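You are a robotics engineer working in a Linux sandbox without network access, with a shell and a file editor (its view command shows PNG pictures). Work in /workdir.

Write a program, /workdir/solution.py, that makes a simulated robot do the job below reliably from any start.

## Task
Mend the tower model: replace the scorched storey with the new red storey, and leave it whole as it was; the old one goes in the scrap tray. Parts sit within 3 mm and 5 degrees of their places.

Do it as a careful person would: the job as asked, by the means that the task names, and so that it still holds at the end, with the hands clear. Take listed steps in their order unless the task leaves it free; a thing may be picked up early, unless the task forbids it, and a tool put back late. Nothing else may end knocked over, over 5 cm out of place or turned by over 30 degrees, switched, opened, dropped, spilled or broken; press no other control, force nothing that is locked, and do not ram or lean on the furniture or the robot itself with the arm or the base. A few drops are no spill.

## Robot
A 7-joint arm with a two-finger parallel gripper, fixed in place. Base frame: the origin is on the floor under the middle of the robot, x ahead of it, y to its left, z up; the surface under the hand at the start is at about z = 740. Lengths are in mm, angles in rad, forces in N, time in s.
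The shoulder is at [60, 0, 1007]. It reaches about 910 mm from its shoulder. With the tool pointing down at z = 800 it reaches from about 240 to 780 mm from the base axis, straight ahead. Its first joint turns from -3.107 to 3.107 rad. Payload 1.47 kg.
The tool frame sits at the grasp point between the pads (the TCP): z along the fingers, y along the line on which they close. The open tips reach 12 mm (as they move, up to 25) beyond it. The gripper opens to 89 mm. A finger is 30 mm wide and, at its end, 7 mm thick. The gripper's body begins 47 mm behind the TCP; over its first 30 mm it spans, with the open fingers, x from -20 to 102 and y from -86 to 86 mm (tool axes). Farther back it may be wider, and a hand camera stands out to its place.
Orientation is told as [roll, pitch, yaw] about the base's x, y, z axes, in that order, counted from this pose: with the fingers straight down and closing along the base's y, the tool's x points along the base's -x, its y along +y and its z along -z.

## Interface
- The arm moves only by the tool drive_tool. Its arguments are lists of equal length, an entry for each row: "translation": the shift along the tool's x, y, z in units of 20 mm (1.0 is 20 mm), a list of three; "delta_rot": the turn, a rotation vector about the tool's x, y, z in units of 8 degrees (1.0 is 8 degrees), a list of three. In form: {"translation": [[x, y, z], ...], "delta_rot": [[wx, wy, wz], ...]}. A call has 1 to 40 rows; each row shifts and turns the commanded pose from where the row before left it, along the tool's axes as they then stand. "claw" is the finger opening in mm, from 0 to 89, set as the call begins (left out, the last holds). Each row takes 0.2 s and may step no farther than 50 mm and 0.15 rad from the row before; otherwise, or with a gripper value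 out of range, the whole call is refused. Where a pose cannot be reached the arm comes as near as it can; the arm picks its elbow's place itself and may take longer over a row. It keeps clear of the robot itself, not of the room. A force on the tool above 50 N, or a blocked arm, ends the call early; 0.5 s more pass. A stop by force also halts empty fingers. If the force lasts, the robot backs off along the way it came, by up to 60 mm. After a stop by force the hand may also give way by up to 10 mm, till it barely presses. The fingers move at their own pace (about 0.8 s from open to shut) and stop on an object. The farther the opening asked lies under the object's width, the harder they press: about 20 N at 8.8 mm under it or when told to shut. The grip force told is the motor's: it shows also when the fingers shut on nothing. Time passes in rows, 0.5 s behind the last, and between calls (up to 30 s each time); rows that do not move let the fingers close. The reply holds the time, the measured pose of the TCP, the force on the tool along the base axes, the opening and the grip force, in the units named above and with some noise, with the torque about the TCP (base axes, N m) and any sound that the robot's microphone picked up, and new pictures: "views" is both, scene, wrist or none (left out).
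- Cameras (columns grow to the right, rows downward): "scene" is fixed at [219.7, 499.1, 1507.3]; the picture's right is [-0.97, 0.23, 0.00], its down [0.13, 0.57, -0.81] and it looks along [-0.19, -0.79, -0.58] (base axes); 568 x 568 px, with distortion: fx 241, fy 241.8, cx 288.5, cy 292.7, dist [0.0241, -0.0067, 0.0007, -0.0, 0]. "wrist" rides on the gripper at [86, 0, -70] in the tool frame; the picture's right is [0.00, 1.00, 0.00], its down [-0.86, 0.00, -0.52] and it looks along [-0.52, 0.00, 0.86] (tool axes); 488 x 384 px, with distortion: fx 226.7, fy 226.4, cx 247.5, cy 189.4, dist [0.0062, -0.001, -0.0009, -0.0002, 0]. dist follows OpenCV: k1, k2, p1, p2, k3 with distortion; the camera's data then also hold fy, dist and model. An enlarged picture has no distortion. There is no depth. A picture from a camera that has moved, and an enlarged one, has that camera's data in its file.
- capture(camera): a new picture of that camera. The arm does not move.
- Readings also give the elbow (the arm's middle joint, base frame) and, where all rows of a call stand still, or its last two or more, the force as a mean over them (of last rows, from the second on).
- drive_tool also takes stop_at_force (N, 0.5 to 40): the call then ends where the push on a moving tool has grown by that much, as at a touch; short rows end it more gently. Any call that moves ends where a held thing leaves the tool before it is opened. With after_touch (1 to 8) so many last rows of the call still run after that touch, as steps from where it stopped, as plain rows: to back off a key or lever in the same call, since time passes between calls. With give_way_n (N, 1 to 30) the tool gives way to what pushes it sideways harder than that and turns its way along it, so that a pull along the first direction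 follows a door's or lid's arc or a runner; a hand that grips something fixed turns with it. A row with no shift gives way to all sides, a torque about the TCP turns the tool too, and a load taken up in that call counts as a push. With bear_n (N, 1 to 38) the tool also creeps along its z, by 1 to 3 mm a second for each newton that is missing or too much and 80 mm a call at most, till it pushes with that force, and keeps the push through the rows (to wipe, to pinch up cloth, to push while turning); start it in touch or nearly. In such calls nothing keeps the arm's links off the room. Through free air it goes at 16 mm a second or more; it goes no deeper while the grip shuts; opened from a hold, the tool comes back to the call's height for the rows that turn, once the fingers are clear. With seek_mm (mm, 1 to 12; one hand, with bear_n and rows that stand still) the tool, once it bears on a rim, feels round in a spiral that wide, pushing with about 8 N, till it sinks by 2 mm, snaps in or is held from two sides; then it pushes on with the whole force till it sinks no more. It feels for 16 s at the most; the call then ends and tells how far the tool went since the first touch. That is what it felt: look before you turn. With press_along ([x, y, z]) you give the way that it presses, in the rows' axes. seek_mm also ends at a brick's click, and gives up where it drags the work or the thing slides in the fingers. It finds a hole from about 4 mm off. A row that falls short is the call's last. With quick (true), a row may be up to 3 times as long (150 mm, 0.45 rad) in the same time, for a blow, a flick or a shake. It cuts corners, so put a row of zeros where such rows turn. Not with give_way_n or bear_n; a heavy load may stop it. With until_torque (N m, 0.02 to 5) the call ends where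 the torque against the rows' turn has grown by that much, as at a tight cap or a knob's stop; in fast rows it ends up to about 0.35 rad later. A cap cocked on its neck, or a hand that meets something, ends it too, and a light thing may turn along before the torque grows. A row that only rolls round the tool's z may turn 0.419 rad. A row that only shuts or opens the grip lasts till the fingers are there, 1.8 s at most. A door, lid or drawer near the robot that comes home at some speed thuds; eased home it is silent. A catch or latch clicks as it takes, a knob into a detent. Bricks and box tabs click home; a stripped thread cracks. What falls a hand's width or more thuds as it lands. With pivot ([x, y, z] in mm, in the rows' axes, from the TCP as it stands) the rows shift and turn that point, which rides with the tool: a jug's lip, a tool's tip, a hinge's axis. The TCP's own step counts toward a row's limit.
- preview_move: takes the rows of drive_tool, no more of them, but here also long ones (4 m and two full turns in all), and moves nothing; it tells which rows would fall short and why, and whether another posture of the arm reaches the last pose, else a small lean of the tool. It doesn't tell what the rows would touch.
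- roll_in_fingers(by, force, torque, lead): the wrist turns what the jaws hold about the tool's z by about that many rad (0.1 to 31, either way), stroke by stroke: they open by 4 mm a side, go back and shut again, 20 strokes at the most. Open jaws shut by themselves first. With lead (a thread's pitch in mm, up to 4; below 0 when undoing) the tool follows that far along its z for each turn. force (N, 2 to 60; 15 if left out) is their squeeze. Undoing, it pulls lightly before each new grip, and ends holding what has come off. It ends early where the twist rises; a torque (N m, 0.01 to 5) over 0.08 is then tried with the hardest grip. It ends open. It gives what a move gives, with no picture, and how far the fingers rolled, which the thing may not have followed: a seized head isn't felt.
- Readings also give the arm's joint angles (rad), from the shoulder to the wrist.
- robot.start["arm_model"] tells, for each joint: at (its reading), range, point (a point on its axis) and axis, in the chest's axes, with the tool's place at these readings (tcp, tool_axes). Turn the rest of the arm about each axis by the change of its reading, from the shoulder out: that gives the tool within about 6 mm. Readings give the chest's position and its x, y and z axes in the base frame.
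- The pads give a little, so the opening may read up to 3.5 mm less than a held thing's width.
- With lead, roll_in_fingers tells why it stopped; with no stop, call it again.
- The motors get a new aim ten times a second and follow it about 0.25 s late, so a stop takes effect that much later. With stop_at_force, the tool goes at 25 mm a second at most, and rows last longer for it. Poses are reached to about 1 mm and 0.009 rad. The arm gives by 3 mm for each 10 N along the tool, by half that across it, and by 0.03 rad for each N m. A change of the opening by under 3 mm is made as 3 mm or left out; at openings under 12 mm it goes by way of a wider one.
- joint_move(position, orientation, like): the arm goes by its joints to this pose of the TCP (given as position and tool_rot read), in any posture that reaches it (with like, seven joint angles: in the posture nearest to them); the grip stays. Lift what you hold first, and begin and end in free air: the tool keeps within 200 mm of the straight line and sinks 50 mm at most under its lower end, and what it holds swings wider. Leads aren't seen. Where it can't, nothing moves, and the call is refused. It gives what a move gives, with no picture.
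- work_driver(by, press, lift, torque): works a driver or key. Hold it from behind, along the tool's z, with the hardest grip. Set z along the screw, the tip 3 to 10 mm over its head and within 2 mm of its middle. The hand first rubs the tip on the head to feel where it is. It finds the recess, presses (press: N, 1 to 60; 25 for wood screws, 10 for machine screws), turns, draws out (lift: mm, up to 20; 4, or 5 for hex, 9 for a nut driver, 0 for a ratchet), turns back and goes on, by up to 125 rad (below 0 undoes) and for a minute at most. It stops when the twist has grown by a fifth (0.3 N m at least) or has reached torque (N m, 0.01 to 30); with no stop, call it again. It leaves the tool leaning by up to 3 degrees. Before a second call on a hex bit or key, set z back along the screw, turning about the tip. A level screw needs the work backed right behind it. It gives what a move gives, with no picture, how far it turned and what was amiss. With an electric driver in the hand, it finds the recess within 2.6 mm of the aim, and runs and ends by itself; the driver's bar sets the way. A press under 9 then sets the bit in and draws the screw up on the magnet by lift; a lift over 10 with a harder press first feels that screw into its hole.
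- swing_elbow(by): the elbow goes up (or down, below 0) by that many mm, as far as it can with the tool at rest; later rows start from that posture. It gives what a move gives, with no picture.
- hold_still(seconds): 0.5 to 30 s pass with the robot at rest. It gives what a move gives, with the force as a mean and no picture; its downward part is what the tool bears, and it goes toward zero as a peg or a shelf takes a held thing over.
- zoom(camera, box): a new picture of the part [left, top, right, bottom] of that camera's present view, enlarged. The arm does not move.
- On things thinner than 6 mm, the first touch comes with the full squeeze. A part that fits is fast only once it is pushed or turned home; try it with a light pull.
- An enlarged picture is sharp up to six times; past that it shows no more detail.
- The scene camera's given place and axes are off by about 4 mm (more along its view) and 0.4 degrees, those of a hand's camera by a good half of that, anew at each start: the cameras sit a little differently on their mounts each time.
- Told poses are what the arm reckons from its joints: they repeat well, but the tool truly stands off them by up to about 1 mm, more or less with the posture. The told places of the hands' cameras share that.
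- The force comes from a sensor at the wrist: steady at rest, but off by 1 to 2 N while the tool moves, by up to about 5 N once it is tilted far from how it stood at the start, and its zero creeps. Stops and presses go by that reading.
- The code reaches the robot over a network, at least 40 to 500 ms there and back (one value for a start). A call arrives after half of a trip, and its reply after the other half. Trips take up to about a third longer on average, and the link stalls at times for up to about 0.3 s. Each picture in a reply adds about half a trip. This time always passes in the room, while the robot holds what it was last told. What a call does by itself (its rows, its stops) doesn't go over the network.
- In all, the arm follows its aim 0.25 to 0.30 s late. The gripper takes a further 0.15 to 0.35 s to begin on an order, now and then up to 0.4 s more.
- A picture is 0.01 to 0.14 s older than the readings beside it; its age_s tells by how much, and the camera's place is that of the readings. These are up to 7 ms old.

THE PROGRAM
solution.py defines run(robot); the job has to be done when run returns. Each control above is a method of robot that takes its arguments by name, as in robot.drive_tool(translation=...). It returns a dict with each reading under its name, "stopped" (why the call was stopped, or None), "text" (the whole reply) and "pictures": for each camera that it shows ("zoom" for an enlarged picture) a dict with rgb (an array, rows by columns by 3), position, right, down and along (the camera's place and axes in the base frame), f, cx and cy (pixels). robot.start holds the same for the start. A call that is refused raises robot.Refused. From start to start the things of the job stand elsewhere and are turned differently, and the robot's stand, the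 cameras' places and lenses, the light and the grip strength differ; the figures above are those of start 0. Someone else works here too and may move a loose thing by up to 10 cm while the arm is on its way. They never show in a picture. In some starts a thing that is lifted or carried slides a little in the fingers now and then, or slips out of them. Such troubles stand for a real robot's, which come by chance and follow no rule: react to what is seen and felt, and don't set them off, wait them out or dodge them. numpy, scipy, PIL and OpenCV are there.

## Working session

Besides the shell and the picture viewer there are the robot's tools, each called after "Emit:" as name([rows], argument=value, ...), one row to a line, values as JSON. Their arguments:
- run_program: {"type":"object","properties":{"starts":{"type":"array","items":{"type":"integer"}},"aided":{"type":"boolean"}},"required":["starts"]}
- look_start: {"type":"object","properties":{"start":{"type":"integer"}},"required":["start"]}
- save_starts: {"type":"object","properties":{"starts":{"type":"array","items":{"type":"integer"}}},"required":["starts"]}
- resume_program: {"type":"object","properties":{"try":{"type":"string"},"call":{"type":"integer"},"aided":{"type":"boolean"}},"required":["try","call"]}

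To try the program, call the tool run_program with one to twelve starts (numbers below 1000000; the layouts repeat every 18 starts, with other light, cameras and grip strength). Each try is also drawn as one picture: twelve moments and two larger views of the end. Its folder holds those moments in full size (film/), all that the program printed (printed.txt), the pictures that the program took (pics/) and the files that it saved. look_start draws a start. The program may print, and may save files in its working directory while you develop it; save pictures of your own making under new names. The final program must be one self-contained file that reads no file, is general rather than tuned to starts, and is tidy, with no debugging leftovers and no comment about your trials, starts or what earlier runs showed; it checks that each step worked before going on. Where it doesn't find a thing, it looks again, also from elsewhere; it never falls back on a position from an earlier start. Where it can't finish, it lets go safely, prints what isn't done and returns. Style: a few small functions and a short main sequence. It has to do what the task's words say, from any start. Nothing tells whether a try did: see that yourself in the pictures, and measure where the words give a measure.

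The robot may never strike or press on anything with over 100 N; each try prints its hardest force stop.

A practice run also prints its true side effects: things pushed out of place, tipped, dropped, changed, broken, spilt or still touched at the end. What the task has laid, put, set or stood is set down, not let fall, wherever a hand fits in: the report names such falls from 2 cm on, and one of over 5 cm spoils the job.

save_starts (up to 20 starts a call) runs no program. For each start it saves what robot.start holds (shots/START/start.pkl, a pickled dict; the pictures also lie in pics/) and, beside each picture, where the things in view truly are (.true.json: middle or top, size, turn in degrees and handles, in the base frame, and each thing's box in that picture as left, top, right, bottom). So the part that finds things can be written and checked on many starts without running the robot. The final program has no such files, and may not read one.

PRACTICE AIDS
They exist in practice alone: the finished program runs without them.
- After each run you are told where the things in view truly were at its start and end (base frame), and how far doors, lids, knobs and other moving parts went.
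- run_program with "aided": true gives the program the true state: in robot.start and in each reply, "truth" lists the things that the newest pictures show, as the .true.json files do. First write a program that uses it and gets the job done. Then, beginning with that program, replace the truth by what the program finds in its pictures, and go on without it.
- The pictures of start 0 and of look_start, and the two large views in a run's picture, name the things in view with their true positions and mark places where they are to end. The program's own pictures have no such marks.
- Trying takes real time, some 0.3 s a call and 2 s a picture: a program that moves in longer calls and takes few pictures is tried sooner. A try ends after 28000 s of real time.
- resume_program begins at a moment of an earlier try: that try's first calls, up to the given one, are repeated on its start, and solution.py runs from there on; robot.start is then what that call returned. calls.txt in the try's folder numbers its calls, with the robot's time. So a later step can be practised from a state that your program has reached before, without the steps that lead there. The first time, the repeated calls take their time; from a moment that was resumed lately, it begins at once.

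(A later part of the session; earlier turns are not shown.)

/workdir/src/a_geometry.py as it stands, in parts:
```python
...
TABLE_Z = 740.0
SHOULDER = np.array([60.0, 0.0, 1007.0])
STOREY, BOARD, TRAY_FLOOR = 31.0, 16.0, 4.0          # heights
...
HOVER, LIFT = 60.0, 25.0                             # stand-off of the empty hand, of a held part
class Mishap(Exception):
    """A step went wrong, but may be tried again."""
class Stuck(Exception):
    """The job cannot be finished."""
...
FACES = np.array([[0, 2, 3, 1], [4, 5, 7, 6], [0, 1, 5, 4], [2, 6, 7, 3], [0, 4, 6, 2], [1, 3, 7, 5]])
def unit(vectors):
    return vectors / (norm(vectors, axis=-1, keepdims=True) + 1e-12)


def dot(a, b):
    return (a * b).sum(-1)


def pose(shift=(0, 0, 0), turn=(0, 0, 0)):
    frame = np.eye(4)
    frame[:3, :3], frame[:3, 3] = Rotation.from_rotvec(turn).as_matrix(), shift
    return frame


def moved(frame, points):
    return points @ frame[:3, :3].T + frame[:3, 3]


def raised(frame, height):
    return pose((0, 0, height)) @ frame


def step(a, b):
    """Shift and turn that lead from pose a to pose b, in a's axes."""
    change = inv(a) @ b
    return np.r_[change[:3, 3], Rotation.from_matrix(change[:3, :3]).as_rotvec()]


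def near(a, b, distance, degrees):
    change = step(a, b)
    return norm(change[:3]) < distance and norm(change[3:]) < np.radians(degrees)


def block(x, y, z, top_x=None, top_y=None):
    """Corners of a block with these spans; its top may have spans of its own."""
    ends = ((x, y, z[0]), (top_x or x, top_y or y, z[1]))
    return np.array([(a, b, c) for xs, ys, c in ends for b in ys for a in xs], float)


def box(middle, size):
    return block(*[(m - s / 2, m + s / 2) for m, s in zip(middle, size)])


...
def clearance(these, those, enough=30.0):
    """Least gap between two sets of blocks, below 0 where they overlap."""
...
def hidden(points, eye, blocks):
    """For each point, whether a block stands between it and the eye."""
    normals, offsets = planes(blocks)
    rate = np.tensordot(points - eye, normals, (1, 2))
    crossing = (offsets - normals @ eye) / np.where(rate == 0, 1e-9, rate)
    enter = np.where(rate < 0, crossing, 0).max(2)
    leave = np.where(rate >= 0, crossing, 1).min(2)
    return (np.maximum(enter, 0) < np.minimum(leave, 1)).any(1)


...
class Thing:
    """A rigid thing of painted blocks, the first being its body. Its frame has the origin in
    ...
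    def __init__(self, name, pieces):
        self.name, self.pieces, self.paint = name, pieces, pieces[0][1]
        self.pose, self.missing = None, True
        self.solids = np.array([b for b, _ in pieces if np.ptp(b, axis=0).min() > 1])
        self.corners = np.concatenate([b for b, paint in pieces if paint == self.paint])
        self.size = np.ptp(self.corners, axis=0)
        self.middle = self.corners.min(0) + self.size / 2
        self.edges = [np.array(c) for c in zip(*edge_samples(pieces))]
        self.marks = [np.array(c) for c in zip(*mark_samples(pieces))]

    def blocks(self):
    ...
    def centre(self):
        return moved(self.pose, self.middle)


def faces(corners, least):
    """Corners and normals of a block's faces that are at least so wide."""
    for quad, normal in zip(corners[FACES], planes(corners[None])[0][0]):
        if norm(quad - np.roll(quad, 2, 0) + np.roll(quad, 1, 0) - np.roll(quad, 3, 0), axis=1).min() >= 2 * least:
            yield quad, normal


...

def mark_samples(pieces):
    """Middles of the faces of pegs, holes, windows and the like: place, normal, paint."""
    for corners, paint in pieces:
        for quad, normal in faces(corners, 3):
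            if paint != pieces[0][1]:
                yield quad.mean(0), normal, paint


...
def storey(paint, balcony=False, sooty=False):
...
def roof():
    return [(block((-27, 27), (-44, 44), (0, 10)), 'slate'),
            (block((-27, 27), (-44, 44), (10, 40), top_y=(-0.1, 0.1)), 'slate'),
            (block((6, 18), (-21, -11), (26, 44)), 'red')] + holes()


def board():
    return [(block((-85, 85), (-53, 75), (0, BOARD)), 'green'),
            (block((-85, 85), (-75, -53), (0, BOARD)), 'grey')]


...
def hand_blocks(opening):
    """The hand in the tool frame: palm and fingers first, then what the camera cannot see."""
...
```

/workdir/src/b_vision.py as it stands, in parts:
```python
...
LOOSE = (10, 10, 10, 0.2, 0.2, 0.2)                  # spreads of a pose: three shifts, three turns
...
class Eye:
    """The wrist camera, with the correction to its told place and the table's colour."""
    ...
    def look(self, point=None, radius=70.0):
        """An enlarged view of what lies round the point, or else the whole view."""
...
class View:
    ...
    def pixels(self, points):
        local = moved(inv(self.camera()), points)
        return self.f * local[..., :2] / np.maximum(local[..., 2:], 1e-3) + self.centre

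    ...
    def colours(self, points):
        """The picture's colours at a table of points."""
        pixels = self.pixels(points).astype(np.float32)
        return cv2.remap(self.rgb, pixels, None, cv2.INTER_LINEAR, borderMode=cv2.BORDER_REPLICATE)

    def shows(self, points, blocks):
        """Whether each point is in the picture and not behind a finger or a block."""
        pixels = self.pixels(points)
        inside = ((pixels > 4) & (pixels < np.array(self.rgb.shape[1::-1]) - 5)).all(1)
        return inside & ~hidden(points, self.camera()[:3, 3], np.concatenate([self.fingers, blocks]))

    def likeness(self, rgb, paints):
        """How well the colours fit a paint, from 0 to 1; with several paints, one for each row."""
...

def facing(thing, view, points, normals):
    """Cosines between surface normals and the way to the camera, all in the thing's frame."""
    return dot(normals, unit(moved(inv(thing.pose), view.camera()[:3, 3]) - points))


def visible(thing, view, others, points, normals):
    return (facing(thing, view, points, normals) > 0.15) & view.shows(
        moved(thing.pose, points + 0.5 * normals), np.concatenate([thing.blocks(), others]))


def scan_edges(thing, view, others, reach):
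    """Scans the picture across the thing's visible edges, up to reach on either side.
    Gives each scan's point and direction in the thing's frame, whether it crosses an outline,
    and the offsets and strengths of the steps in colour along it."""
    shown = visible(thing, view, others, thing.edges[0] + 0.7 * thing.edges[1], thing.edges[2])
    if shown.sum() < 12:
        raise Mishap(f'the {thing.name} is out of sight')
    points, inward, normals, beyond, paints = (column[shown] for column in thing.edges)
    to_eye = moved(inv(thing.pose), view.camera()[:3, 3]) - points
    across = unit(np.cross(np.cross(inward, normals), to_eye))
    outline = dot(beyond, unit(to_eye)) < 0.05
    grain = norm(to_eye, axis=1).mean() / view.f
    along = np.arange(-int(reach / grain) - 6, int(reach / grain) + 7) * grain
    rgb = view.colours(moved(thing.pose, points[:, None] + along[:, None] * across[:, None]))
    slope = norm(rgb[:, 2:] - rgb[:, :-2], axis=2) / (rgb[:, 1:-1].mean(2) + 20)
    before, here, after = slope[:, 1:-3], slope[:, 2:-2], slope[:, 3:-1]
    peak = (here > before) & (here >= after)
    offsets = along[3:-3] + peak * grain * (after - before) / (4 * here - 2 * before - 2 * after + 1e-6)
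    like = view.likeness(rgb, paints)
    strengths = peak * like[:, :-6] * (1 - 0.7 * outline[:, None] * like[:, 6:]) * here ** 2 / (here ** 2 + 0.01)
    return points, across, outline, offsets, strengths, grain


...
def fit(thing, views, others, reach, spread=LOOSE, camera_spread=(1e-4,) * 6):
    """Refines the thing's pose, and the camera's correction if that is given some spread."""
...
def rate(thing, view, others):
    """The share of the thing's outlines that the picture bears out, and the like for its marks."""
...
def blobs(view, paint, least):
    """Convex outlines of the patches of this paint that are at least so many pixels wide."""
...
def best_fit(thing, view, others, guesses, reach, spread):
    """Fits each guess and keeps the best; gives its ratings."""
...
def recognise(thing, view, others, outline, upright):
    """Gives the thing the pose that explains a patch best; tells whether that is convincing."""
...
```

```bash
cd /workdir && python - <<'EOF'
import re
p='src/a_geometry.py'; s=open(p).read()
a=s.index('def faces(corners'); b=s.index('def mark_samples')
s=s[:a]+'''def faces(corners, least_area):
    """Corners and normals of a block's larger faces."""
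    for quad in corners[FACES]:
        area = np.cross(quad[2] - quad[0], quad[3] - quad[1]) / 2
        if norm(area) >= least_area:
            yield quad, unit(area)


def edge_samples(pieces):
    """Points along the rims of the faces: place, inward direction, normal and paint."""
    for corners, paint in pieces:
        for quad, normal in faces(corners, 70):
            for a, b in zip(quad, np.roll(quad, -1, 0)):
                count = int(norm(b - a) / 5)
                for i in range(count):
                    yield a + (b - a) * (i + 0.5) / count, unit(np.cross(normal, b - a)), normal, paint


'''+s[b:]
s=s.replace("faces(corners, 3)","faces(corners, 20)")
s=s.replace('''    """For each point, whether a block stands between it and the eye."""''','''    """For each point and each block, whether the block stands between the point and the eye."""''')
s=s.replace("return (np.maximum(enter, 0) < np.minimum(leave, 1)).any(1)","return np.maximum(enter, 0) < np.minimum(leave, 1)")
s=s.replace("        self.solids = np.array([b for b, _ in pieces if np.ptp(b, axis=0).min() > 1])\n",
"        self.solids, self.paints = columns(p for p in pieces if np.ptp(p[0], axis=0).min() > 1)\n")
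s=s.replace("""        self.edges = [np.array(c) for c in zip(*edge_samples(pieces))]
        self.marks = [np.array(c) for c in zip(*mark_samples(pieces))]
""","""        self.edges, self.marks = columns(edge_samples(pieces)), columns(mark_samples(pieces))
""")
s=s.replace("def faces(corners,","""def columns(rows):
    return [np.array(column) for column in zip(*rows)]


def faces(corners,""")
open(p,'w').write(s)
p='src/b_vision.py'; s=open(p).read()
s=s.replace("np.concatenate([self.fingers, blocks]))","np.concatenate([self.fingers, blocks])).any(1)")
a=s.index('def facing('); b=s.index('def scan_edges')
s=s[:a]+'''def visible(thing, view, others, points, normals):
    """Whether the view shows these points of the thing's surface, and not just edge on."""
    facing = dot(normals, unit(moved(inv(thing.pose), view.camera()[:3, 3]) - points)) > 0.15
    facing[facing] = view.shows(moved(thing.pose, (points + 0.5 * normals)[facing]),
                                np.concatenate([thing.blocks(), others]))
    return facing


'''+s[b:]
s=s.replace('''    points, inward, normals, beyond, paints = (column[shown] for column in thing.edges)
    to_eye = moved(inv(thing.pose), view.camera()[:3, 3]) - points
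    across = unit(np.cross(np.cross(inward, normals), to_eye))
    outline = dot(beyond, unit(to_eye)) < 0.05
    grain = norm(to_eye, axis=1).mean() / view.f
''','''    points, inward, normals, paints = (column[shown] for column in thing.edges)
    eye = moved(inv(thing.pose), view.camera()[:3, 3])
    across = unit(np.cross(np.cross(normals, inward), eye - points))
    across *= -np.sign(dot(across, inward))[:, None]
    beyond = hidden(3 * (points + 1.5 * across) - 2 * eye, eye, thing.solids)
    outline = ~(beyond & (paints[:, None] == thing.paints)).any(1)
    grain = norm(eye - points, axis=1).mean() / view.f
''')
open(p,'w').write(s)
EOF
cat > src/c_arm.py <<'EOF'
# ---------------------------------------------------------------- arm

DOWN = np.array([0.0, 0.0, -1.0])


def bearing(point):
    return np.arctan2(point[1] - SHOULDER[1], point[0] - SHOULDER[0])


def hand_pose(posture):
    """The tool's pose for a posture: position, lean (turns about x and y) and twist.
    At no twist the camera is on the side away from the shoulder."""
    heading = pose(turn=(0, 0, bearing(posture) + posture[5])) @ pose(turn=(np.pi, 0, 0))
    return pose(posture[:3], (*posture[3:5], 0)) @ heading


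def posture_of(hand, about=0.0):
    """The reverse of hand_pose, with the twist within half a turn of about."""
    lean = unit(np.cross(DOWN, hand[:3, 2])) * np.arccos(np.clip(-hand[2, 2], -1, 1))
    heading = Rotation.from_rotvec(-lean).apply(hand[:3, 0])
    twist = np.arctan2(heading[1], heading[0]) - bearing(hand[:3, 3])
    return np.r_[hand[:3, 3], lean[:2], (twist - about + np.pi) % (2 * np.pi) + about - np.pi]


def aimed(point, distance, twist=0.0, outward=0.0, leftward=0.0):
    """The tool pointing at the point from a distance, leaning from the vertical as told."""
    lean = Rotation.from_euler('z', bearing(point)).apply((leftward, -outward, 0))
    return backed(hand_pose(np.r_[point, lean[:2], twist]), distance)


def backed(hand, distance=HOVER):
    return hand @ pose((0, 0, -distance))


def within_reach(hand):
    """A quick estimate, to spare asking the arm about hopeless poses."""
    flange = backed(hand, 247)[:3, 3] - SHOULDER
    aside = norm(np.cross(flange, hand[:3, 2])) - 76
    return np.hypot(aside, flange @ hand[:3, 2]) < 655 and abs(posture_of(hand)[5]) < 2.8


class Arm:
    """Moves the tool along straight lines, always starting from its measured pose."""

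    def __init__(self, robot):
        self.robot = robot
        self.read(robot.start)

    def read(self, reply):
        self.pose = pose(reply['position'], Rotation.from_euler('xyz', reply['tool_rot']).as_rotvec())
        self.pose = self.pose @ pose(turn=(0, np.pi, 0))
        self.opening, self.roll = reply['opening'], reply['joint angles'][6]

    def way(self, stops, pace, turn=0.13):
        """Poses from the present one through the stops, at most a pace and a turn apart."""
        postures = [posture_of(stop, -0.1 * self.roll) for stop in (self.pose, *stops)]
        poses = [self.pose]
        for a, b in zip(postures, postures[1:]):
            swing = abs(bearing(b) - bearing(a) + b[5] - a[5]) + norm(b[3:5] - a[3:5])
            count = 1 + int(max(norm(b[:3] - a[:3]) / pace, swing / turn))
            poses += [hand_pose(a + (b - a) * (i + 1) / count) for i in range(count)]
        return poses

    @staticmethod
    def rows(poses):
        steps = np.array([step(a, b) for a, b in zip(poses, poses[1:])])
        return dict(translation=(steps[:, :3] / 20).tolist(), delta_rot=(steps[:, 3:] / np.radians(8)).tolist())

    def reaches(self, stops):
        return all(map(within_reach, stops[-1:])) and 'would fall short' not in self.robot.preview_move(
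            **self.rows(self.way(stops, 120, 0.5)[:41]))

    def move(self, goal, pace=35.0, **options):
        """Moves to the goal; tells whether a touch ended the move."""
        poses = self.way([goal], pace, 0.11)
        for i in range(0, len(poses) - 1, 40):
            reply = self.robot.drive_tool(**self.rows(poses[i:i + 41]), **options)
            self.read(reply)
            if reply['stopped'] and ('stop_at_force' not in options or 'left the tool' in reply['stopped']):
                raise Mishap(reply['stopped'])
            if reply['stopped']:
                return True
        return False

    def home_in(self, goal, **options):
        """Moves to the goal and takes out what the joints' play leaves."""
        share = 1.0
        for _ in range(7):
            error = step(self.pose, goal)
            if norm(error[:2]) < 0.35 and abs(error[2]) < 1 and norm(error[3:]) < 0.008:
                break
            if self.move(self.pose @ pose(share * error[:3], share * error[3:]), 6, **options):
                raise Mishap('the hand touched something on its way')
            share = 0.6

    def grip(self, opening):
        self.read(self.robot.drive_tool(translation=[[0, 0, 0]], delta_rot=[[0, 0, 0]], claw=float(opening)))


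EOF
cat > src/d_plan.py <<'EOF'
# ---------------------------------------------------------------- planning

SIDE_ROOM = 22.0                                     # how much wider than a part the fingers open
GRIP_SHIFTS = sorted(itertools.product((0, 6, -6, 12, -12, 19, -19), (12, 16, 20, 24)), key=lambda s: abs(s[0]) + s[1])


def grasps(part):
    """Ways to turn the tool on a part, in the part's frame, with the width between the fingers."""
    for axis, sign, angle in itertools.product((0, 2, 1), (1, -1), np.radians(np.arange(0, 360, 10))):
        if part.size[axis] < 85:
            across, first = sign * np.eye(3)[axis], np.eye(3)[axis - 1]
            grasp = pose(part.middle)
            grasp[:3, :3] = np.transpose([np.cross(across, first), across, first])
            yield grasp @ pose(turn=(0, angle, 0)), part.size[axis]


def effort(hand):
    """How awkward a pose of the tool is."""
    posture = posture_of(hand)
    return norm(posture[3:5]) + 0.02 * abs(posture[5]) + 0.01 * hand[2, 0] * -1


def resting(part, place, heading, turn=(0, 0, 0)):
    """The part's pose when it is turned so and touches the table with its middle over the place."""
    frame = pose(place, (0, 0, heading)) @ pose(turn=turn) @ pose(-part.middle)
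    return raised(frame, place[2] - moved(frame, part.solids)[..., 2].min())


def distance_to_line(point, a, b):
    share = np.clip(dot(point - a, b - a) / (dot(b - a, b - a) + 1e-9), 0, 1)
    return norm((a + share * (b - a) - point)[:2])


class Room:
    """What is known of the table: the things, and where something else stands on it."""

    def __init__(self):
        self.board, self.tray = Thing('baseboard', board()), Thing('scrap tray', tray())
        self.new = Thing('red storey', storey('red'))
        self.tower = [Thing('grey storey', storey('grey')),
                      Thing('scorched storey', storey('red', sooty=True)),
                      Thing('cream storey', storey('cream', balcony=True)),
                      Thing('yellow storey', storey('yellow')),
                      Thing('blue storey', storey('blue', balcony=True)),
                      Thing('white storey', storey('white')),
                      Thing('roof', roof())]
        self.clutter = np.empty((0, 8, 3))

    def things(self, but=None):
        return [t for t in (self.board, self.tray, self.new, *self.tower) if t.pose is not None and t is not but]

    def blocks(self, but=None):
        return np.concatenate([np.empty((0, 8, 3))] + [thing.blocks() for thing in self.things(but)])

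    def obstacles(self, but=None):
        table = block((-2000, 2000), (-2000, 2000), (0, self.place()[2]))
        return np.concatenate([self.blocks(but), self.clutter, [table]])

    def place(self, x=0.0, y=0.0):
        """A point on the table, given in the baseboard's frame."""
        return moved(self.board.pose, np.array([x, y, 0]))

    def heading(self):
        return np.arctan2(self.board.pose[1, 0], self.board.pose[0, 0])

    def free_places(self, part, room):
        """Places before and beside the tower with so much room round them, the handiest first."""
        tower, others = self.place(), [t.centre() for t in self.things(part) if not self.on_board(t)]

        def crossings(place):
            return sum(min(distance_to_line(other, tower, place), distance_to_line(place, tower, other)) < 75
                       for other in others)

        blocks = np.concatenate([self.blocks(part), self.clutter])
        places = [self.place(x, y) for x in range(-330, 331, 15) for y in range(-270, 1, 15) if np.hypot(x, y) > 170]
        places = [p for p in places if clearance(
            moved(pose(p, (0, 0, self.heading())), box((0, 0, 20), (54, 90, 40)))[None], blocks, room) >= room]
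        return sorted(places, key=lambda place: norm(place - tower) + 70 * crossings(place))

    def on_board(self, thing):
        return norm((thing.pose[:3, 3] - self.place())[:2]) < 60


def hand_fits(hand, blocks, obstacles):
    """Whether the hand has room at a pose and on the way to it."""
    return all(clearance(moved(backed(hand, back), blocks), obstacles, 3) >= 3 for back in (0, HOVER / 2, HOVER))


def choose(room, arm, part, goals):
    """The least awkward grasp that takes the part to one of the goals: grasp, width and goal."""
    obstacles, options = room.obstacles(part), []
    for grasp, width in grasps(part):
        if (part.pose @ grasp)[2, 2] < -0.3:
            options += [(effort(part.pose @ grasp) + effort(goal @ grasp) + 0.01 * rank + 0.3 * (width != 54),
                         grasp, width, goal) for rank, goal in enumerate(goals) if (goal @ grasp)[2, 2] < -0.3]
    asked = 0
    for _, turned, width, goal in sorted(options, key=lambda option: option[0]):
        ends = [part.pose @ turned, goal @ turned]
        if asked > 30 or not all(within_reach(h) for end in ends for h in (backed(end, 12), backed(end, HOVER + 12))):
            continue
        blocks = np.concatenate([hand_blocks(width), hand_blocks(min(width + SIDE_ROOM, 89))])
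        for shift, back in GRIP_SHIFTS:
            grasp = turned @ pose((shift, 0, -back))
            take, leave = part.pose @ grasp, goal @ grasp
            if (hand_fits(take, blocks, obstacles) and hand_fits(leave, blocks, obstacles)
                    and clearance(moved(grasp, hand_blocks(width + 4)), part.solids) > 1.5):
                asked += 1
                if arm.reaches([backed(take), take, raised(take, LIFT), raised(leave, LIFT), leave, backed(leave)]):
                    return grasp, width, goal
                break
    return None


def route(arm, goal, blocks, obstacles):
    """Stops on a short way to the goal on which the blocks that ride with the tool stay clear."""
    start, end = arm.pose[:3, 3], goal[:3, 3]
    margin = min(15, *(clearance(moved(hand, blocks), obstacles) - 2 for hand in (arm.pose, goal)))
    options = [[goal]]
    for height in (start[2], end[2], *np.arange(min(start[2], end[2]) + 30, 1130, 30)):
        up, over = raised(arm.pose, height - start[2]), raised(goal, height - end[2])
        inward = (posture_of(up) + posture_of(over)) / 2
        inward[:2] = SHOULDER[:2] + 370 * unit(inward[:2] - SHOULDER[:2])
        options += [[up, over, goal], [up, hand_pose(inward), over, goal]]

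    def length(stops):
        return norm(np.diff([start] + [stop[:3, 3] for stop in stops], axis=0), axis=1).sum()

    for stops in sorted(options, key=length):
        stops = [b for a, b in zip([arm.pose] + stops, stops) if not near(a, b, 0.1, 0.1)] or [goal]
        if (all(clearance(moved(hand, blocks), obstacles, 15) >= margin for hand in arm.way(stops, 12))
                and arm.reaches(stops)):
            return stops
    return None


EOF
cat > src/e_job.py <<'EOF'
# ---------------------------------------------------------------- the job

class Worker:
    """Looks at, carries and stacks the room's things, and checks each step."""

    def __init__(self, robot):
        self.robot, self.arm, self.room = robot, Arm(robot), Room()
        self.eye = Eye(robot, self.arm)
        self.held = None

    def travel(self, goal, opening=None):
        """Goes round what is on the table to the goal; tells whether there is a way."""
        blocks = hand_blocks(max(opening or 0, self.arm.opening))
        if self.held:
            blocks = np.concatenate([blocks, moved(inv(self.arm.pose), self.held.blocks())])
        stops = within_reach(goal) and route(self.arm, goal, blocks, self.room.obstacles(self.held))
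        for stop in stops or []:
            self.move(stop, **({} if opening is None else {'claw': opening}))
        return bool(stops)

    def move(self, goal, *pace, **options):
        """Moves the hand, and with it what it holds."""
        before = self.arm.pose
        try:
            return self.arm.move(goal, *pace, **options)
        finally:
            if self.held:
                self.held.pose = self.arm.pose @ inv(before) @ self.held.pose

    def measure(self, thing, reach=10.0, spread=LOOSE):
        """Looks for the thing where it should be and corrects its pose; tells whether it is there."""
        expected, others = thing.pose, self.room.blocks(thing)
        view = self.eye.look(thing.centre(), 0.75 * thing.size.max())
        edges, marks = best_fit(thing, view, others, [expected], reach, spread)
        if edges > 0.6 and marks >= 0:
            return True
        thing.pose = expected
        return False

    def spot(self, thing, upright=False):
        """Tries the patches of the thing's colour that can be seen from here."""
        wide, last, others = self.eye.look(), thing.pose, self.room.blocks(thing)
        camera = wide.camera()[:3, 3]
        for patch in blobs(wide, thing.paint, 5)[:6]:
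            rays = wide.rays(patch)
            ray = unit(rays.min(0) + rays.max(0))
            distance = (TABLE_Z + 15 - camera[2]) / min(ray[2], -0.05)
            radius = norm(rays - ray, axis=1).max() * distance
            if not 0.3 < radius / thing.size.max() < 2 or distance > 900:
                continue
            point = camera + distance * ray
            view = self.eye.look(point, max(1.3 * radius, 0.8 * thing.size.max()))
            outlines = [o for o in blobs(view, thing.paint, 7)
                        if cv2.pointPolygonTest(o, view.pixels(point).tolist(), False) > 0]
            if (outlines and recognise(thing, view, others, outlines[0], upright)
                    and thing.blocks()[..., 2].min() > TABLE_Z - 20
                    and clearance(thing.blocks(), np.concatenate([others, self.room.clutter])) > -12):
                thing.missing = False
                return True
        thing.pose = last
        return False

    def lookouts(self, first=None):
        """Brings the hand to one place after another from which the table can be seen."""
        points = [self.room.place(x, y) for x, y in ((0, -130), (230, -80), (-200, -100), (0, -260))]
        for twist, point in itertools.product((0, 1.4, -1.4), ([] if first is None else [first]) + points):
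            for distance, outward in ((350, 0.4), (430, 0.6)):
                if self.travel(aimed(point, distance, twist, outward), 89):
                    yield
                    break

    def search(self, thing, upright=False):
        """Looks for the thing from here and then from elsewhere."""
        first = None if thing.pose is None else np.r_[thing.centre()[:2], TABLE_Z]
        if not any(self.spot(thing, upright) for _ in itertools.chain([None], self.lookouts(first))):
            raise Stuck(f'the {thing.name} was not found')

    def find_tower(self):
        """Finds the tower, then measures it and the camera's true place from several sides."""
        room = self.room
        levels = [(room.board, 0.0)] + [(part, BOARD + STOREY * i) for i, part in enumerate(room.tower)]
        whole = Thing('tower', [(b + (0, 0, z), paint) for part, z in levels for b, paint in part.pieces])
        for swing in (0, -0.4, -0.4, -0.4, 1.6, 0.4):
            turn = pose(SHOULDER, (0, 0, swing)) @ pose(-SHOULDER)
            if swing and self.arm.reaches([turn @ self.arm.pose]):
                self.move(turn @ self.arm.pose)
            if self.spot(whole, upright=True):
                break
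        else:
            raise Stuck('the tower was not found')
        views = []
        for sight in ((0, 0.75, 0), (1.5, 0.55, 0.4), (0, 0.3, 0), (-1.5, 0.55, -0.4), None):
            for part, z in levels:
                part.pose, part.missing = raised(whole.pose, z), False
            middle = room.place() + (0, 0, 125)
            if sight and self.travel(aimed(middle, 290, *sight), 89):
                views.append(self.eye.look(middle, 150))
                fit(whole, views, room.clutter, 6, (9, 9, 3, 0.003, 0.003, 0.1), (2.5,) * 3 + (0.004,) * 3)
        if len(views) < 2 or min(rate(whole, view, room.clutter)[0] for view in views) < 0.5:
            raise Stuck('the tower does not look as expected')

    def note_clutter(self):
        """Marks what stands white on the table, such as the leaflet, as a heap to keep clear of."""
        view, steps = self.eye.look(), np.arange(-450, 451, 10)
        grid = np.array([[self.room.place(x, y) for x in steps] for y in steps])
        shown = view.shows(grid.reshape(-1, 3), self.room.blocks()).reshape(grid.shape[:2])
        white = (shown & (view.likeness(view.colours(grid), 'white') > 0.3)).astype(np.uint8)
        white = cv2.morphologyEx(white, cv2.MORPH_OPEN, np.ones((3, 3), np.uint8))
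        white = cv2.morphologyEx(white, cv2.MORPH_CLOSE, np.ones((15, 15), np.uint8))
        heights = np.minimum(40 * cv2.distanceTransform(white, cv2.DIST_L2, 3), 280)
        self.room.clutter = np.array([
            point + block((-10, 10), (-10, 10), (0, height))
            for point, height in zip(grid[::2, ::2].reshape(-1, 3), heights[::2, ::2].ravel()) if height > 0
        ]).reshape(-1, 8, 3)

    def survey(self):
        self.find_tower()
        next(self.lookouts(), None)
        self.note_clutter()
        self.search(self.room.new)
        self.search(self.room.tray, upright=True)

    def take(self, part, grasp, width):
        """Picks the part up, if it lies still where it was seen."""
        planned, opening = part.pose, min(width + SIDE_ROOM, 89)

        def confirm():
            part.missing = not self.measure(part)
            if part.missing or not near(part.pose, planned, 4, 4):
                raise Mishap(f'the {part.name} is not where it was seen')

        if not self.travel(backed(part.pose @ grasp), opening):
            raise Mishap(f'no clear way to the {part.name}')
        confirm()
        self.move(backed(part.pose @ grasp, HOVER - 8), 3)
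        confirm()
        self.arm.home_in(part.pose @ grasp, stop_at_force=8)
        confirm()
        self.arm.home_in(part.pose @ grasp, stop_at_force=8)
        self.arm.grip(0)
        self.held = part
        self.check_grip(width)
        if self.move(raised(self.arm.pose, LIFT), 4, stop_at_force=10):
            raise Mishap(f'the {part.name} does not come free')
        self.check_grip(width)

    def check_grip(self, width):
        if abs(self.arm.opening - width) > 5:
            raise Mishap(f'the {self.held.name} is not between the fingers')

    def hold_over(self, goal, height):
        """Sees how the part sits in the fingers and brings it just over the goal."""
        part = self.held
        if not self.measure(part, 14):
            raise Mishap(f'the {part.name} is not seen in the fingers')
        grasp = inv(part.pose) @ self.arm.pose
        try:
            self.arm.home_in(raised(goal, height) @ grasp, stop_at_force=6)
        finally:
            part.pose = self.arm.pose @ inv(grasp)

    def put(self, grasp, width, goal):
        """Sets the held part down at the goal and lets go of it once it is borne there."""
        part = self.held
        if not self.travel(raised(goal, LIFT) @ grasp):
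            raise Mishap(f'no clear way for the {part.name}')
        self.check_grip(width)
        self.hold_over(goal, 17)
        for _ in range(3):
            self.hold_over(goal, 11)
            self.move(raised(self.arm.pose, -15), 1.5, stop_at_force=5)
            if part.pose[2, 3] - goal[2, 3] < 5:
                self.let_go()
                return
            self.move(raised(self.arm.pose, 8), 4)
        raise Mishap(f'the {part.name} does not go down')

    def let_go(self):
        self.arm.grip(min(self.arm.opening + SIDE_ROOM - 4, 89))
        self.held = None
        self.move(backed(self.arm.pose), 12)

    def recover(self):
        """Gets the hand clear after a mishap, setting down what it may still hold."""
        part = self.held
        if part and self.arm.opening > part.size.min() - 5:
            self.move(raised(self.arm.pose, TABLE_Z - 5 - part.blocks()[..., 2].min()), 3, stop_at_force=5)
        if part:
            part.missing, self.held = True, None
            self.arm.grip(np.clip(self.arm.opening + SIDE_ROOM, 76, 89))
        self.move(backed(self.arm.pose, 35), 12)

    def detours(self, part):
        """Poses on the free table from which the part is easier to take: upright, or half way up."""
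        places = self.room.free_places(part, 90)[:60:20] + self.room.free_places(part, 40)[:1]
        headings = self.room.heading() + np.radians([0, 45, -45, 90, -90, 135, -135, 180])
        yield [resting(part, place, heading) for place in places for heading in headings[:5]]
        tip = -1.0 if part.name == 'roof' else -np.pi / 2
        yield [resting(part, place, heading, (tip, 0, 0)) for place in places for heading in headings]

    def bring(self, part, goals, tolerance):
        """Brings the part to one of the poses that goals() gives, whatever befalls it on the way."""
        for _ in range(14):
            try:
                if part.missing:
                    self.search(part)
                stages = itertools.chain([goals()], self.detours(part))
                plans = ((stage, choose(self.room, self.arm, part, poses)) for stage, poses in enumerate(stages))
                stage, plan = next((found for found in plans if found[1]), (0, None))
                if not plan:
                    part.missing = True
                    raise Mishap(f'there is no grasp on the {part.name}')
                self.take(part, *plan[:2])
                self.put(*plan)
                part.missing = not self.measure(part)
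                if stage == 0 and not part.missing and near(part.pose, plan[2], *tolerance):
                    return
            except Mishap as mishap:
                print(f'{mishap}; trying again')
                self.recover()
        raise Stuck(f'the {part.name} could not be put in its place')

    def park(self, part):
        room = self.room
        self.bring(part, lambda: [resting(part, place, room.heading())
                                  for place in room.free_places(part, 45)[:120:6]], (15, 10))

    def scrap(self, part):
        tray = self.room.tray
        self.bring(part, lambda: [raised(tray.pose, TRAY_FLOOR) @ pose(turn=(0, 0, turn))
                                  for turn in np.radians(np.arange(0, 360, 15))], (15, 10))

    def stack(self, part, support):
        def seat():
            if any(self.travel(aimed(support.centre(), HOVER + 12, twist, lean), 76)
                   for twist in [posture_of(support.pose @ pose(turn=(0, 0, np.pi / 2)))[5]] for lean in (0, 0.2)):
                self.measure(support, 6)
            heading = np.arctan2(support.pose[1, 0], support.pose[0, 0])
            return [pose(support.pose[:3, 3] + (0, 0, STOREY), (0, 0, heading))]

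        self.bring(part, seat, (2.5, 3))

    def withdraw(self):
        try:
            self.recover()
            next(self.lookouts(), None)
        except (Mishap, self.robot.Refused) as trouble:
            print(f'the hand could not withdraw: {trouble}')


def run(robot):
    worker = Worker(robot)
    ground, scorched, *upper = worker.room.tower
    rebuilt = [ground, worker.room.new, *upper]
    steps = [('look over the table', worker.survey)]
    steps += [(f'take off the {part.name}', worker.park, part) for part in reversed(upper)]
    steps += [('put the scorched storey in the tray', worker.scrap, scorched)]
    steps += [(f'set on the {part.name}', worker.stack, part, below) for below, part in zip(rebuilt, rebuilt[1:])]
    try:
        while steps:
            _, action, *parts = steps[0]
            action(*parts)
            steps.pop(0)
        print('The tower is mended.')
    except (Stuck, Mishap, robot.Refused) as trouble:
        print(f'Stopped: {trouble}. Not done: {"; ".join(step[0] for step in steps)}.')
    worker.withdraw()
EOF
cat > src/z_dev.py <<'EOF'


# ================= development harness (not part of the final program)
import pickle as _pk, time as _tm, traceback as _tb, sys as _sys
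_run = run
_LOG = open('log.txt', 'w', buffering=1)
_VIEWS = []
_T = {}
_NAMES = {'roof': 'model roof', 'baseboard': 'tower baseboard', 'tower': 'tower baseboard'}
_STATE = {'t': 0, 'n': 0}
def _log(*a): print('%6.1f #%d' % (_STATE['t'], _STATE['n']), *a, file=_LOG)
def _f(v, d=1): return '[' + ' '.join('%.*f' % (d, x) for x in v) + ']'
def _desc(frame):
    return _f(frame[:3, 3]) + ' yaw %.1f tilt %.1f' % (np.degrees(np.arctan2(frame[1, 0], frame[0, 0])), np.degrees(np.arccos(np.clip(frame[2, 2], -1, 1))))
def _truth(thing):
    t = _T.get(_NAMES.get(thing.name, thing.name))
    if not t or 'centre' not in t or thing.pose is None: return ''
    lo, hi = thing.solids.reshape(-1, 3).min(0), thing.solids.reshape(-1, 3).max(0)
    c = moved(thing.pose, (lo + hi) / 2)
    if thing.name in ('tower', 'baseboard'): c = moved(thing.pose, np.array([0, 0, 12.]))
    e = (np.degrees(np.arctan2(thing.pose[1, 0], thing.pose[0, 0])) - t['yaw'] + 180) % 360 - 180
    return ' ERR ' + _f(c - t['centre']) + ' %.1f truetilt %s' % (e, t.get('tilt'))
class _Spy:
    def __init__(s, robot): s.r = robot; s.start = robot.start; s.Refused = robot.Refused; s.note(robot.start)
    def note(s, o):
        for t in o.get('truth') or []: _T[t['name']] = {**_T.get(t['name'], {}), **t}
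        _STATE['t'] = o.get('time_s', _STATE['t'])
    def __getattr__(s, name):
        def call(**k):
            o = getattr(s.r, name)(**k); _STATE['n'] += 1; s.note(o)
            if name == 'drive_tool':
                extra = [x for x in o if x.startswith('out of')]
                _log('   drive', len(k['translation']), {a: b for a, b in k.items() if a not in ('translation', 'delta_rot')}, o['position'], o['tool_rot'], 'F', o['wrist_force'], 'op', o['opening'], 'j7', o['joint angles'][6], o['stopped'] or '', extra or '')
            elif name == 'preview_move' and 'would fall short' in o: _log('   preview', o['would fall short'][-110:])
            return o
        return call
def _wrap(owner, name, show):
    f = getattr(owner, name) if owner else globals()[name]
    def g(*a, **k):
        t = _tm.process_time()
        try: r = f(*a, **k)
        except Exception as e: _log(name, 'raised', repr(e)); raise
        _log(name, show(r, *a, **k), '(%.1fs)' % (_tm.process_time() - t)); return r
    if owner: setattr(owner, name, g)
    else: globals()[name] = g
_look = Eye.look
def _look2(self, *a, **k):
    v = _look(self, *a, **k); v.n = _STATE['n']
    _VIEWS.append(dict(n=v.n, told=v.told, f=v.f, centre=v.centre, opening=self.arm.opening, correction=self.correction, truth=dict(_T), poses={t.name: t.pose for t in _W[0].room.things()}, fits=[]))
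    return v
Eye.look = _look2
def _bf(r, thing, view, others, guesses, reach, spread):
    _VIEWS[-1]['fits'].append((thing.name, thing.pose, r, guesses, reach, spread))
    return '%s n=%d %.2f %.2f ' % (thing.name, len(guesses), *r) + (_desc(thing.pose) + _truth(thing) if thing.pose is not None else '')
_wrap(None, 'best_fit', _bf)
_wrap(None, 'choose', lambda r, room, arm, part, goals: '%s %d goals -> %s' % (part.name, len(goals), r and (_f(r[0][:3, 3]), r[1], _f(posture_of(part.pose @ r[0])[3:], 2), _f(posture_of(r[2] @ r[0])[3:], 2), _desc(inv(room.board.pose) @ r[2]))))
_wrap(None, 'route', lambda r, *a: r and [_f(s[:3, 3], 0) for s in r])
_wrap(Worker, 'find_tower', lambda r, w: _desc(w.room.board.pose) + _truth(w.room.board) + ' corr ' + _f(step(np.eye(4), w.eye.correction), 4))
_wrap(Worker, 'note_clutter', lambda r, w: len(w.room.clutter))
_wrap(Worker, 'spot', lambda r, w, t, *a, **k: (t.name, r))
_wrap(Worker, 'bring', lambda r, w, p, *a: '=========== ' + p.name + ' ' + _desc(inv(w.room.board.pose) @ p.pose))
_lg = Worker.let_go
def _lg2(self):
    _log('release', self.held.name, _desc(inv(self.room.board.pose) @ self.held.pose)); _lg(self)
Worker.let_go = _lg2
_W = []
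_init = Worker.__init__
def _init2(self, robot): _W.append(self); _init(self, robot)
Worker.__init__ = _init2
def run(robot):
    try: _run(_Spy(robot))
    finally:
        w = _W[0]
        _pk.dump(dict(views=_VIEWS, mount=w.eye.mount, table=w.eye.table, clutter=w.room.clutter), open('views.pkl', 'wb'))
        print('t=%.0f calls=%d cpu=%.0f' % (_STATE['t'], _STATE['n'], _tm.process_time()))
EOF
cat > build.sh <<'EOF'
#!/bin/bash
cd /workdir
cat src/[a-e]_*.py > clean.py
if [ "$1" = final ]; then cp clean.py solution.py; else cat clean.py src/z_dev.py $1 > solution.py; fi
python -m py_compile solution.py && wc -l clean.py
EOF
chmod +x build.sh && ./build.sh
```

```text
960 clean.py
```

Emit:
run_program(starts=[2], aided=true)

```text
start 2: the program ran to its end; ended at 531 s after 470 calls; force stops 0; side effects: none; picture: runs/009_start2/film.png
truly, at the start (base frame, mm): grey storey middle [499.0, -357.0, 775.0], turned -135.0 degrees; red storey middle [627.0, -83.0, 759.0], turned -162.0 degrees; cream storey middle [495.0, -354.0, 837.0], turned -135.0 degrees; yellow storey middle [499.0, -357.0, 868.0], turned -135.0 degrees; blue storey middle [495.0, -354.0, 899.0], turned -135.0 degrees; white storey middle [499.0, -357.0, 930.0], turned -135.0 degrees; model roof middle [498.0, -357.0, 964.0], turned -135.0 degrees; scorched storey middle [499.0, -357.0, 806.0], turned -135.0 degrees; scrap tray top [304.0, -629.0, 744.0], turned -135.0 degrees; tower baseboard middle [499.0, -357.0, 752.0], turned -135.0 degrees
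truly, at the end (base frame, mm): grey storey middle [499.0, -356.0, 775.0], turned -135.0 degrees; red storey middle [498.0, -356.0, 806.0], turned -135.0 degrees; cream storey middle [495.0, -352.0, 837.0], turned -136.0 degrees; yellow storey middle [498.0, -355.0, 868.0], turned -136.0 degrees; blue storey middle [494.0, -351.0, 899.0], turned -135.0 degrees; white storey middle [497.0, -355.0, 930.0], turned -136.0 degrees; model roof middle [497.0, -354.0, 964.0], turned -136.0 degrees; scorched storey middle [535.0, -724.0, 759.0], turned -160.0 degrees; scrap tray top [304.0, -629.0, 744.0], turned -135.0 degrees; tower baseboard middle [499.0, -357.0, 752.0], turned -135.0 degrees
The tower is mended.
t=531 calls=470 cpu=12
```

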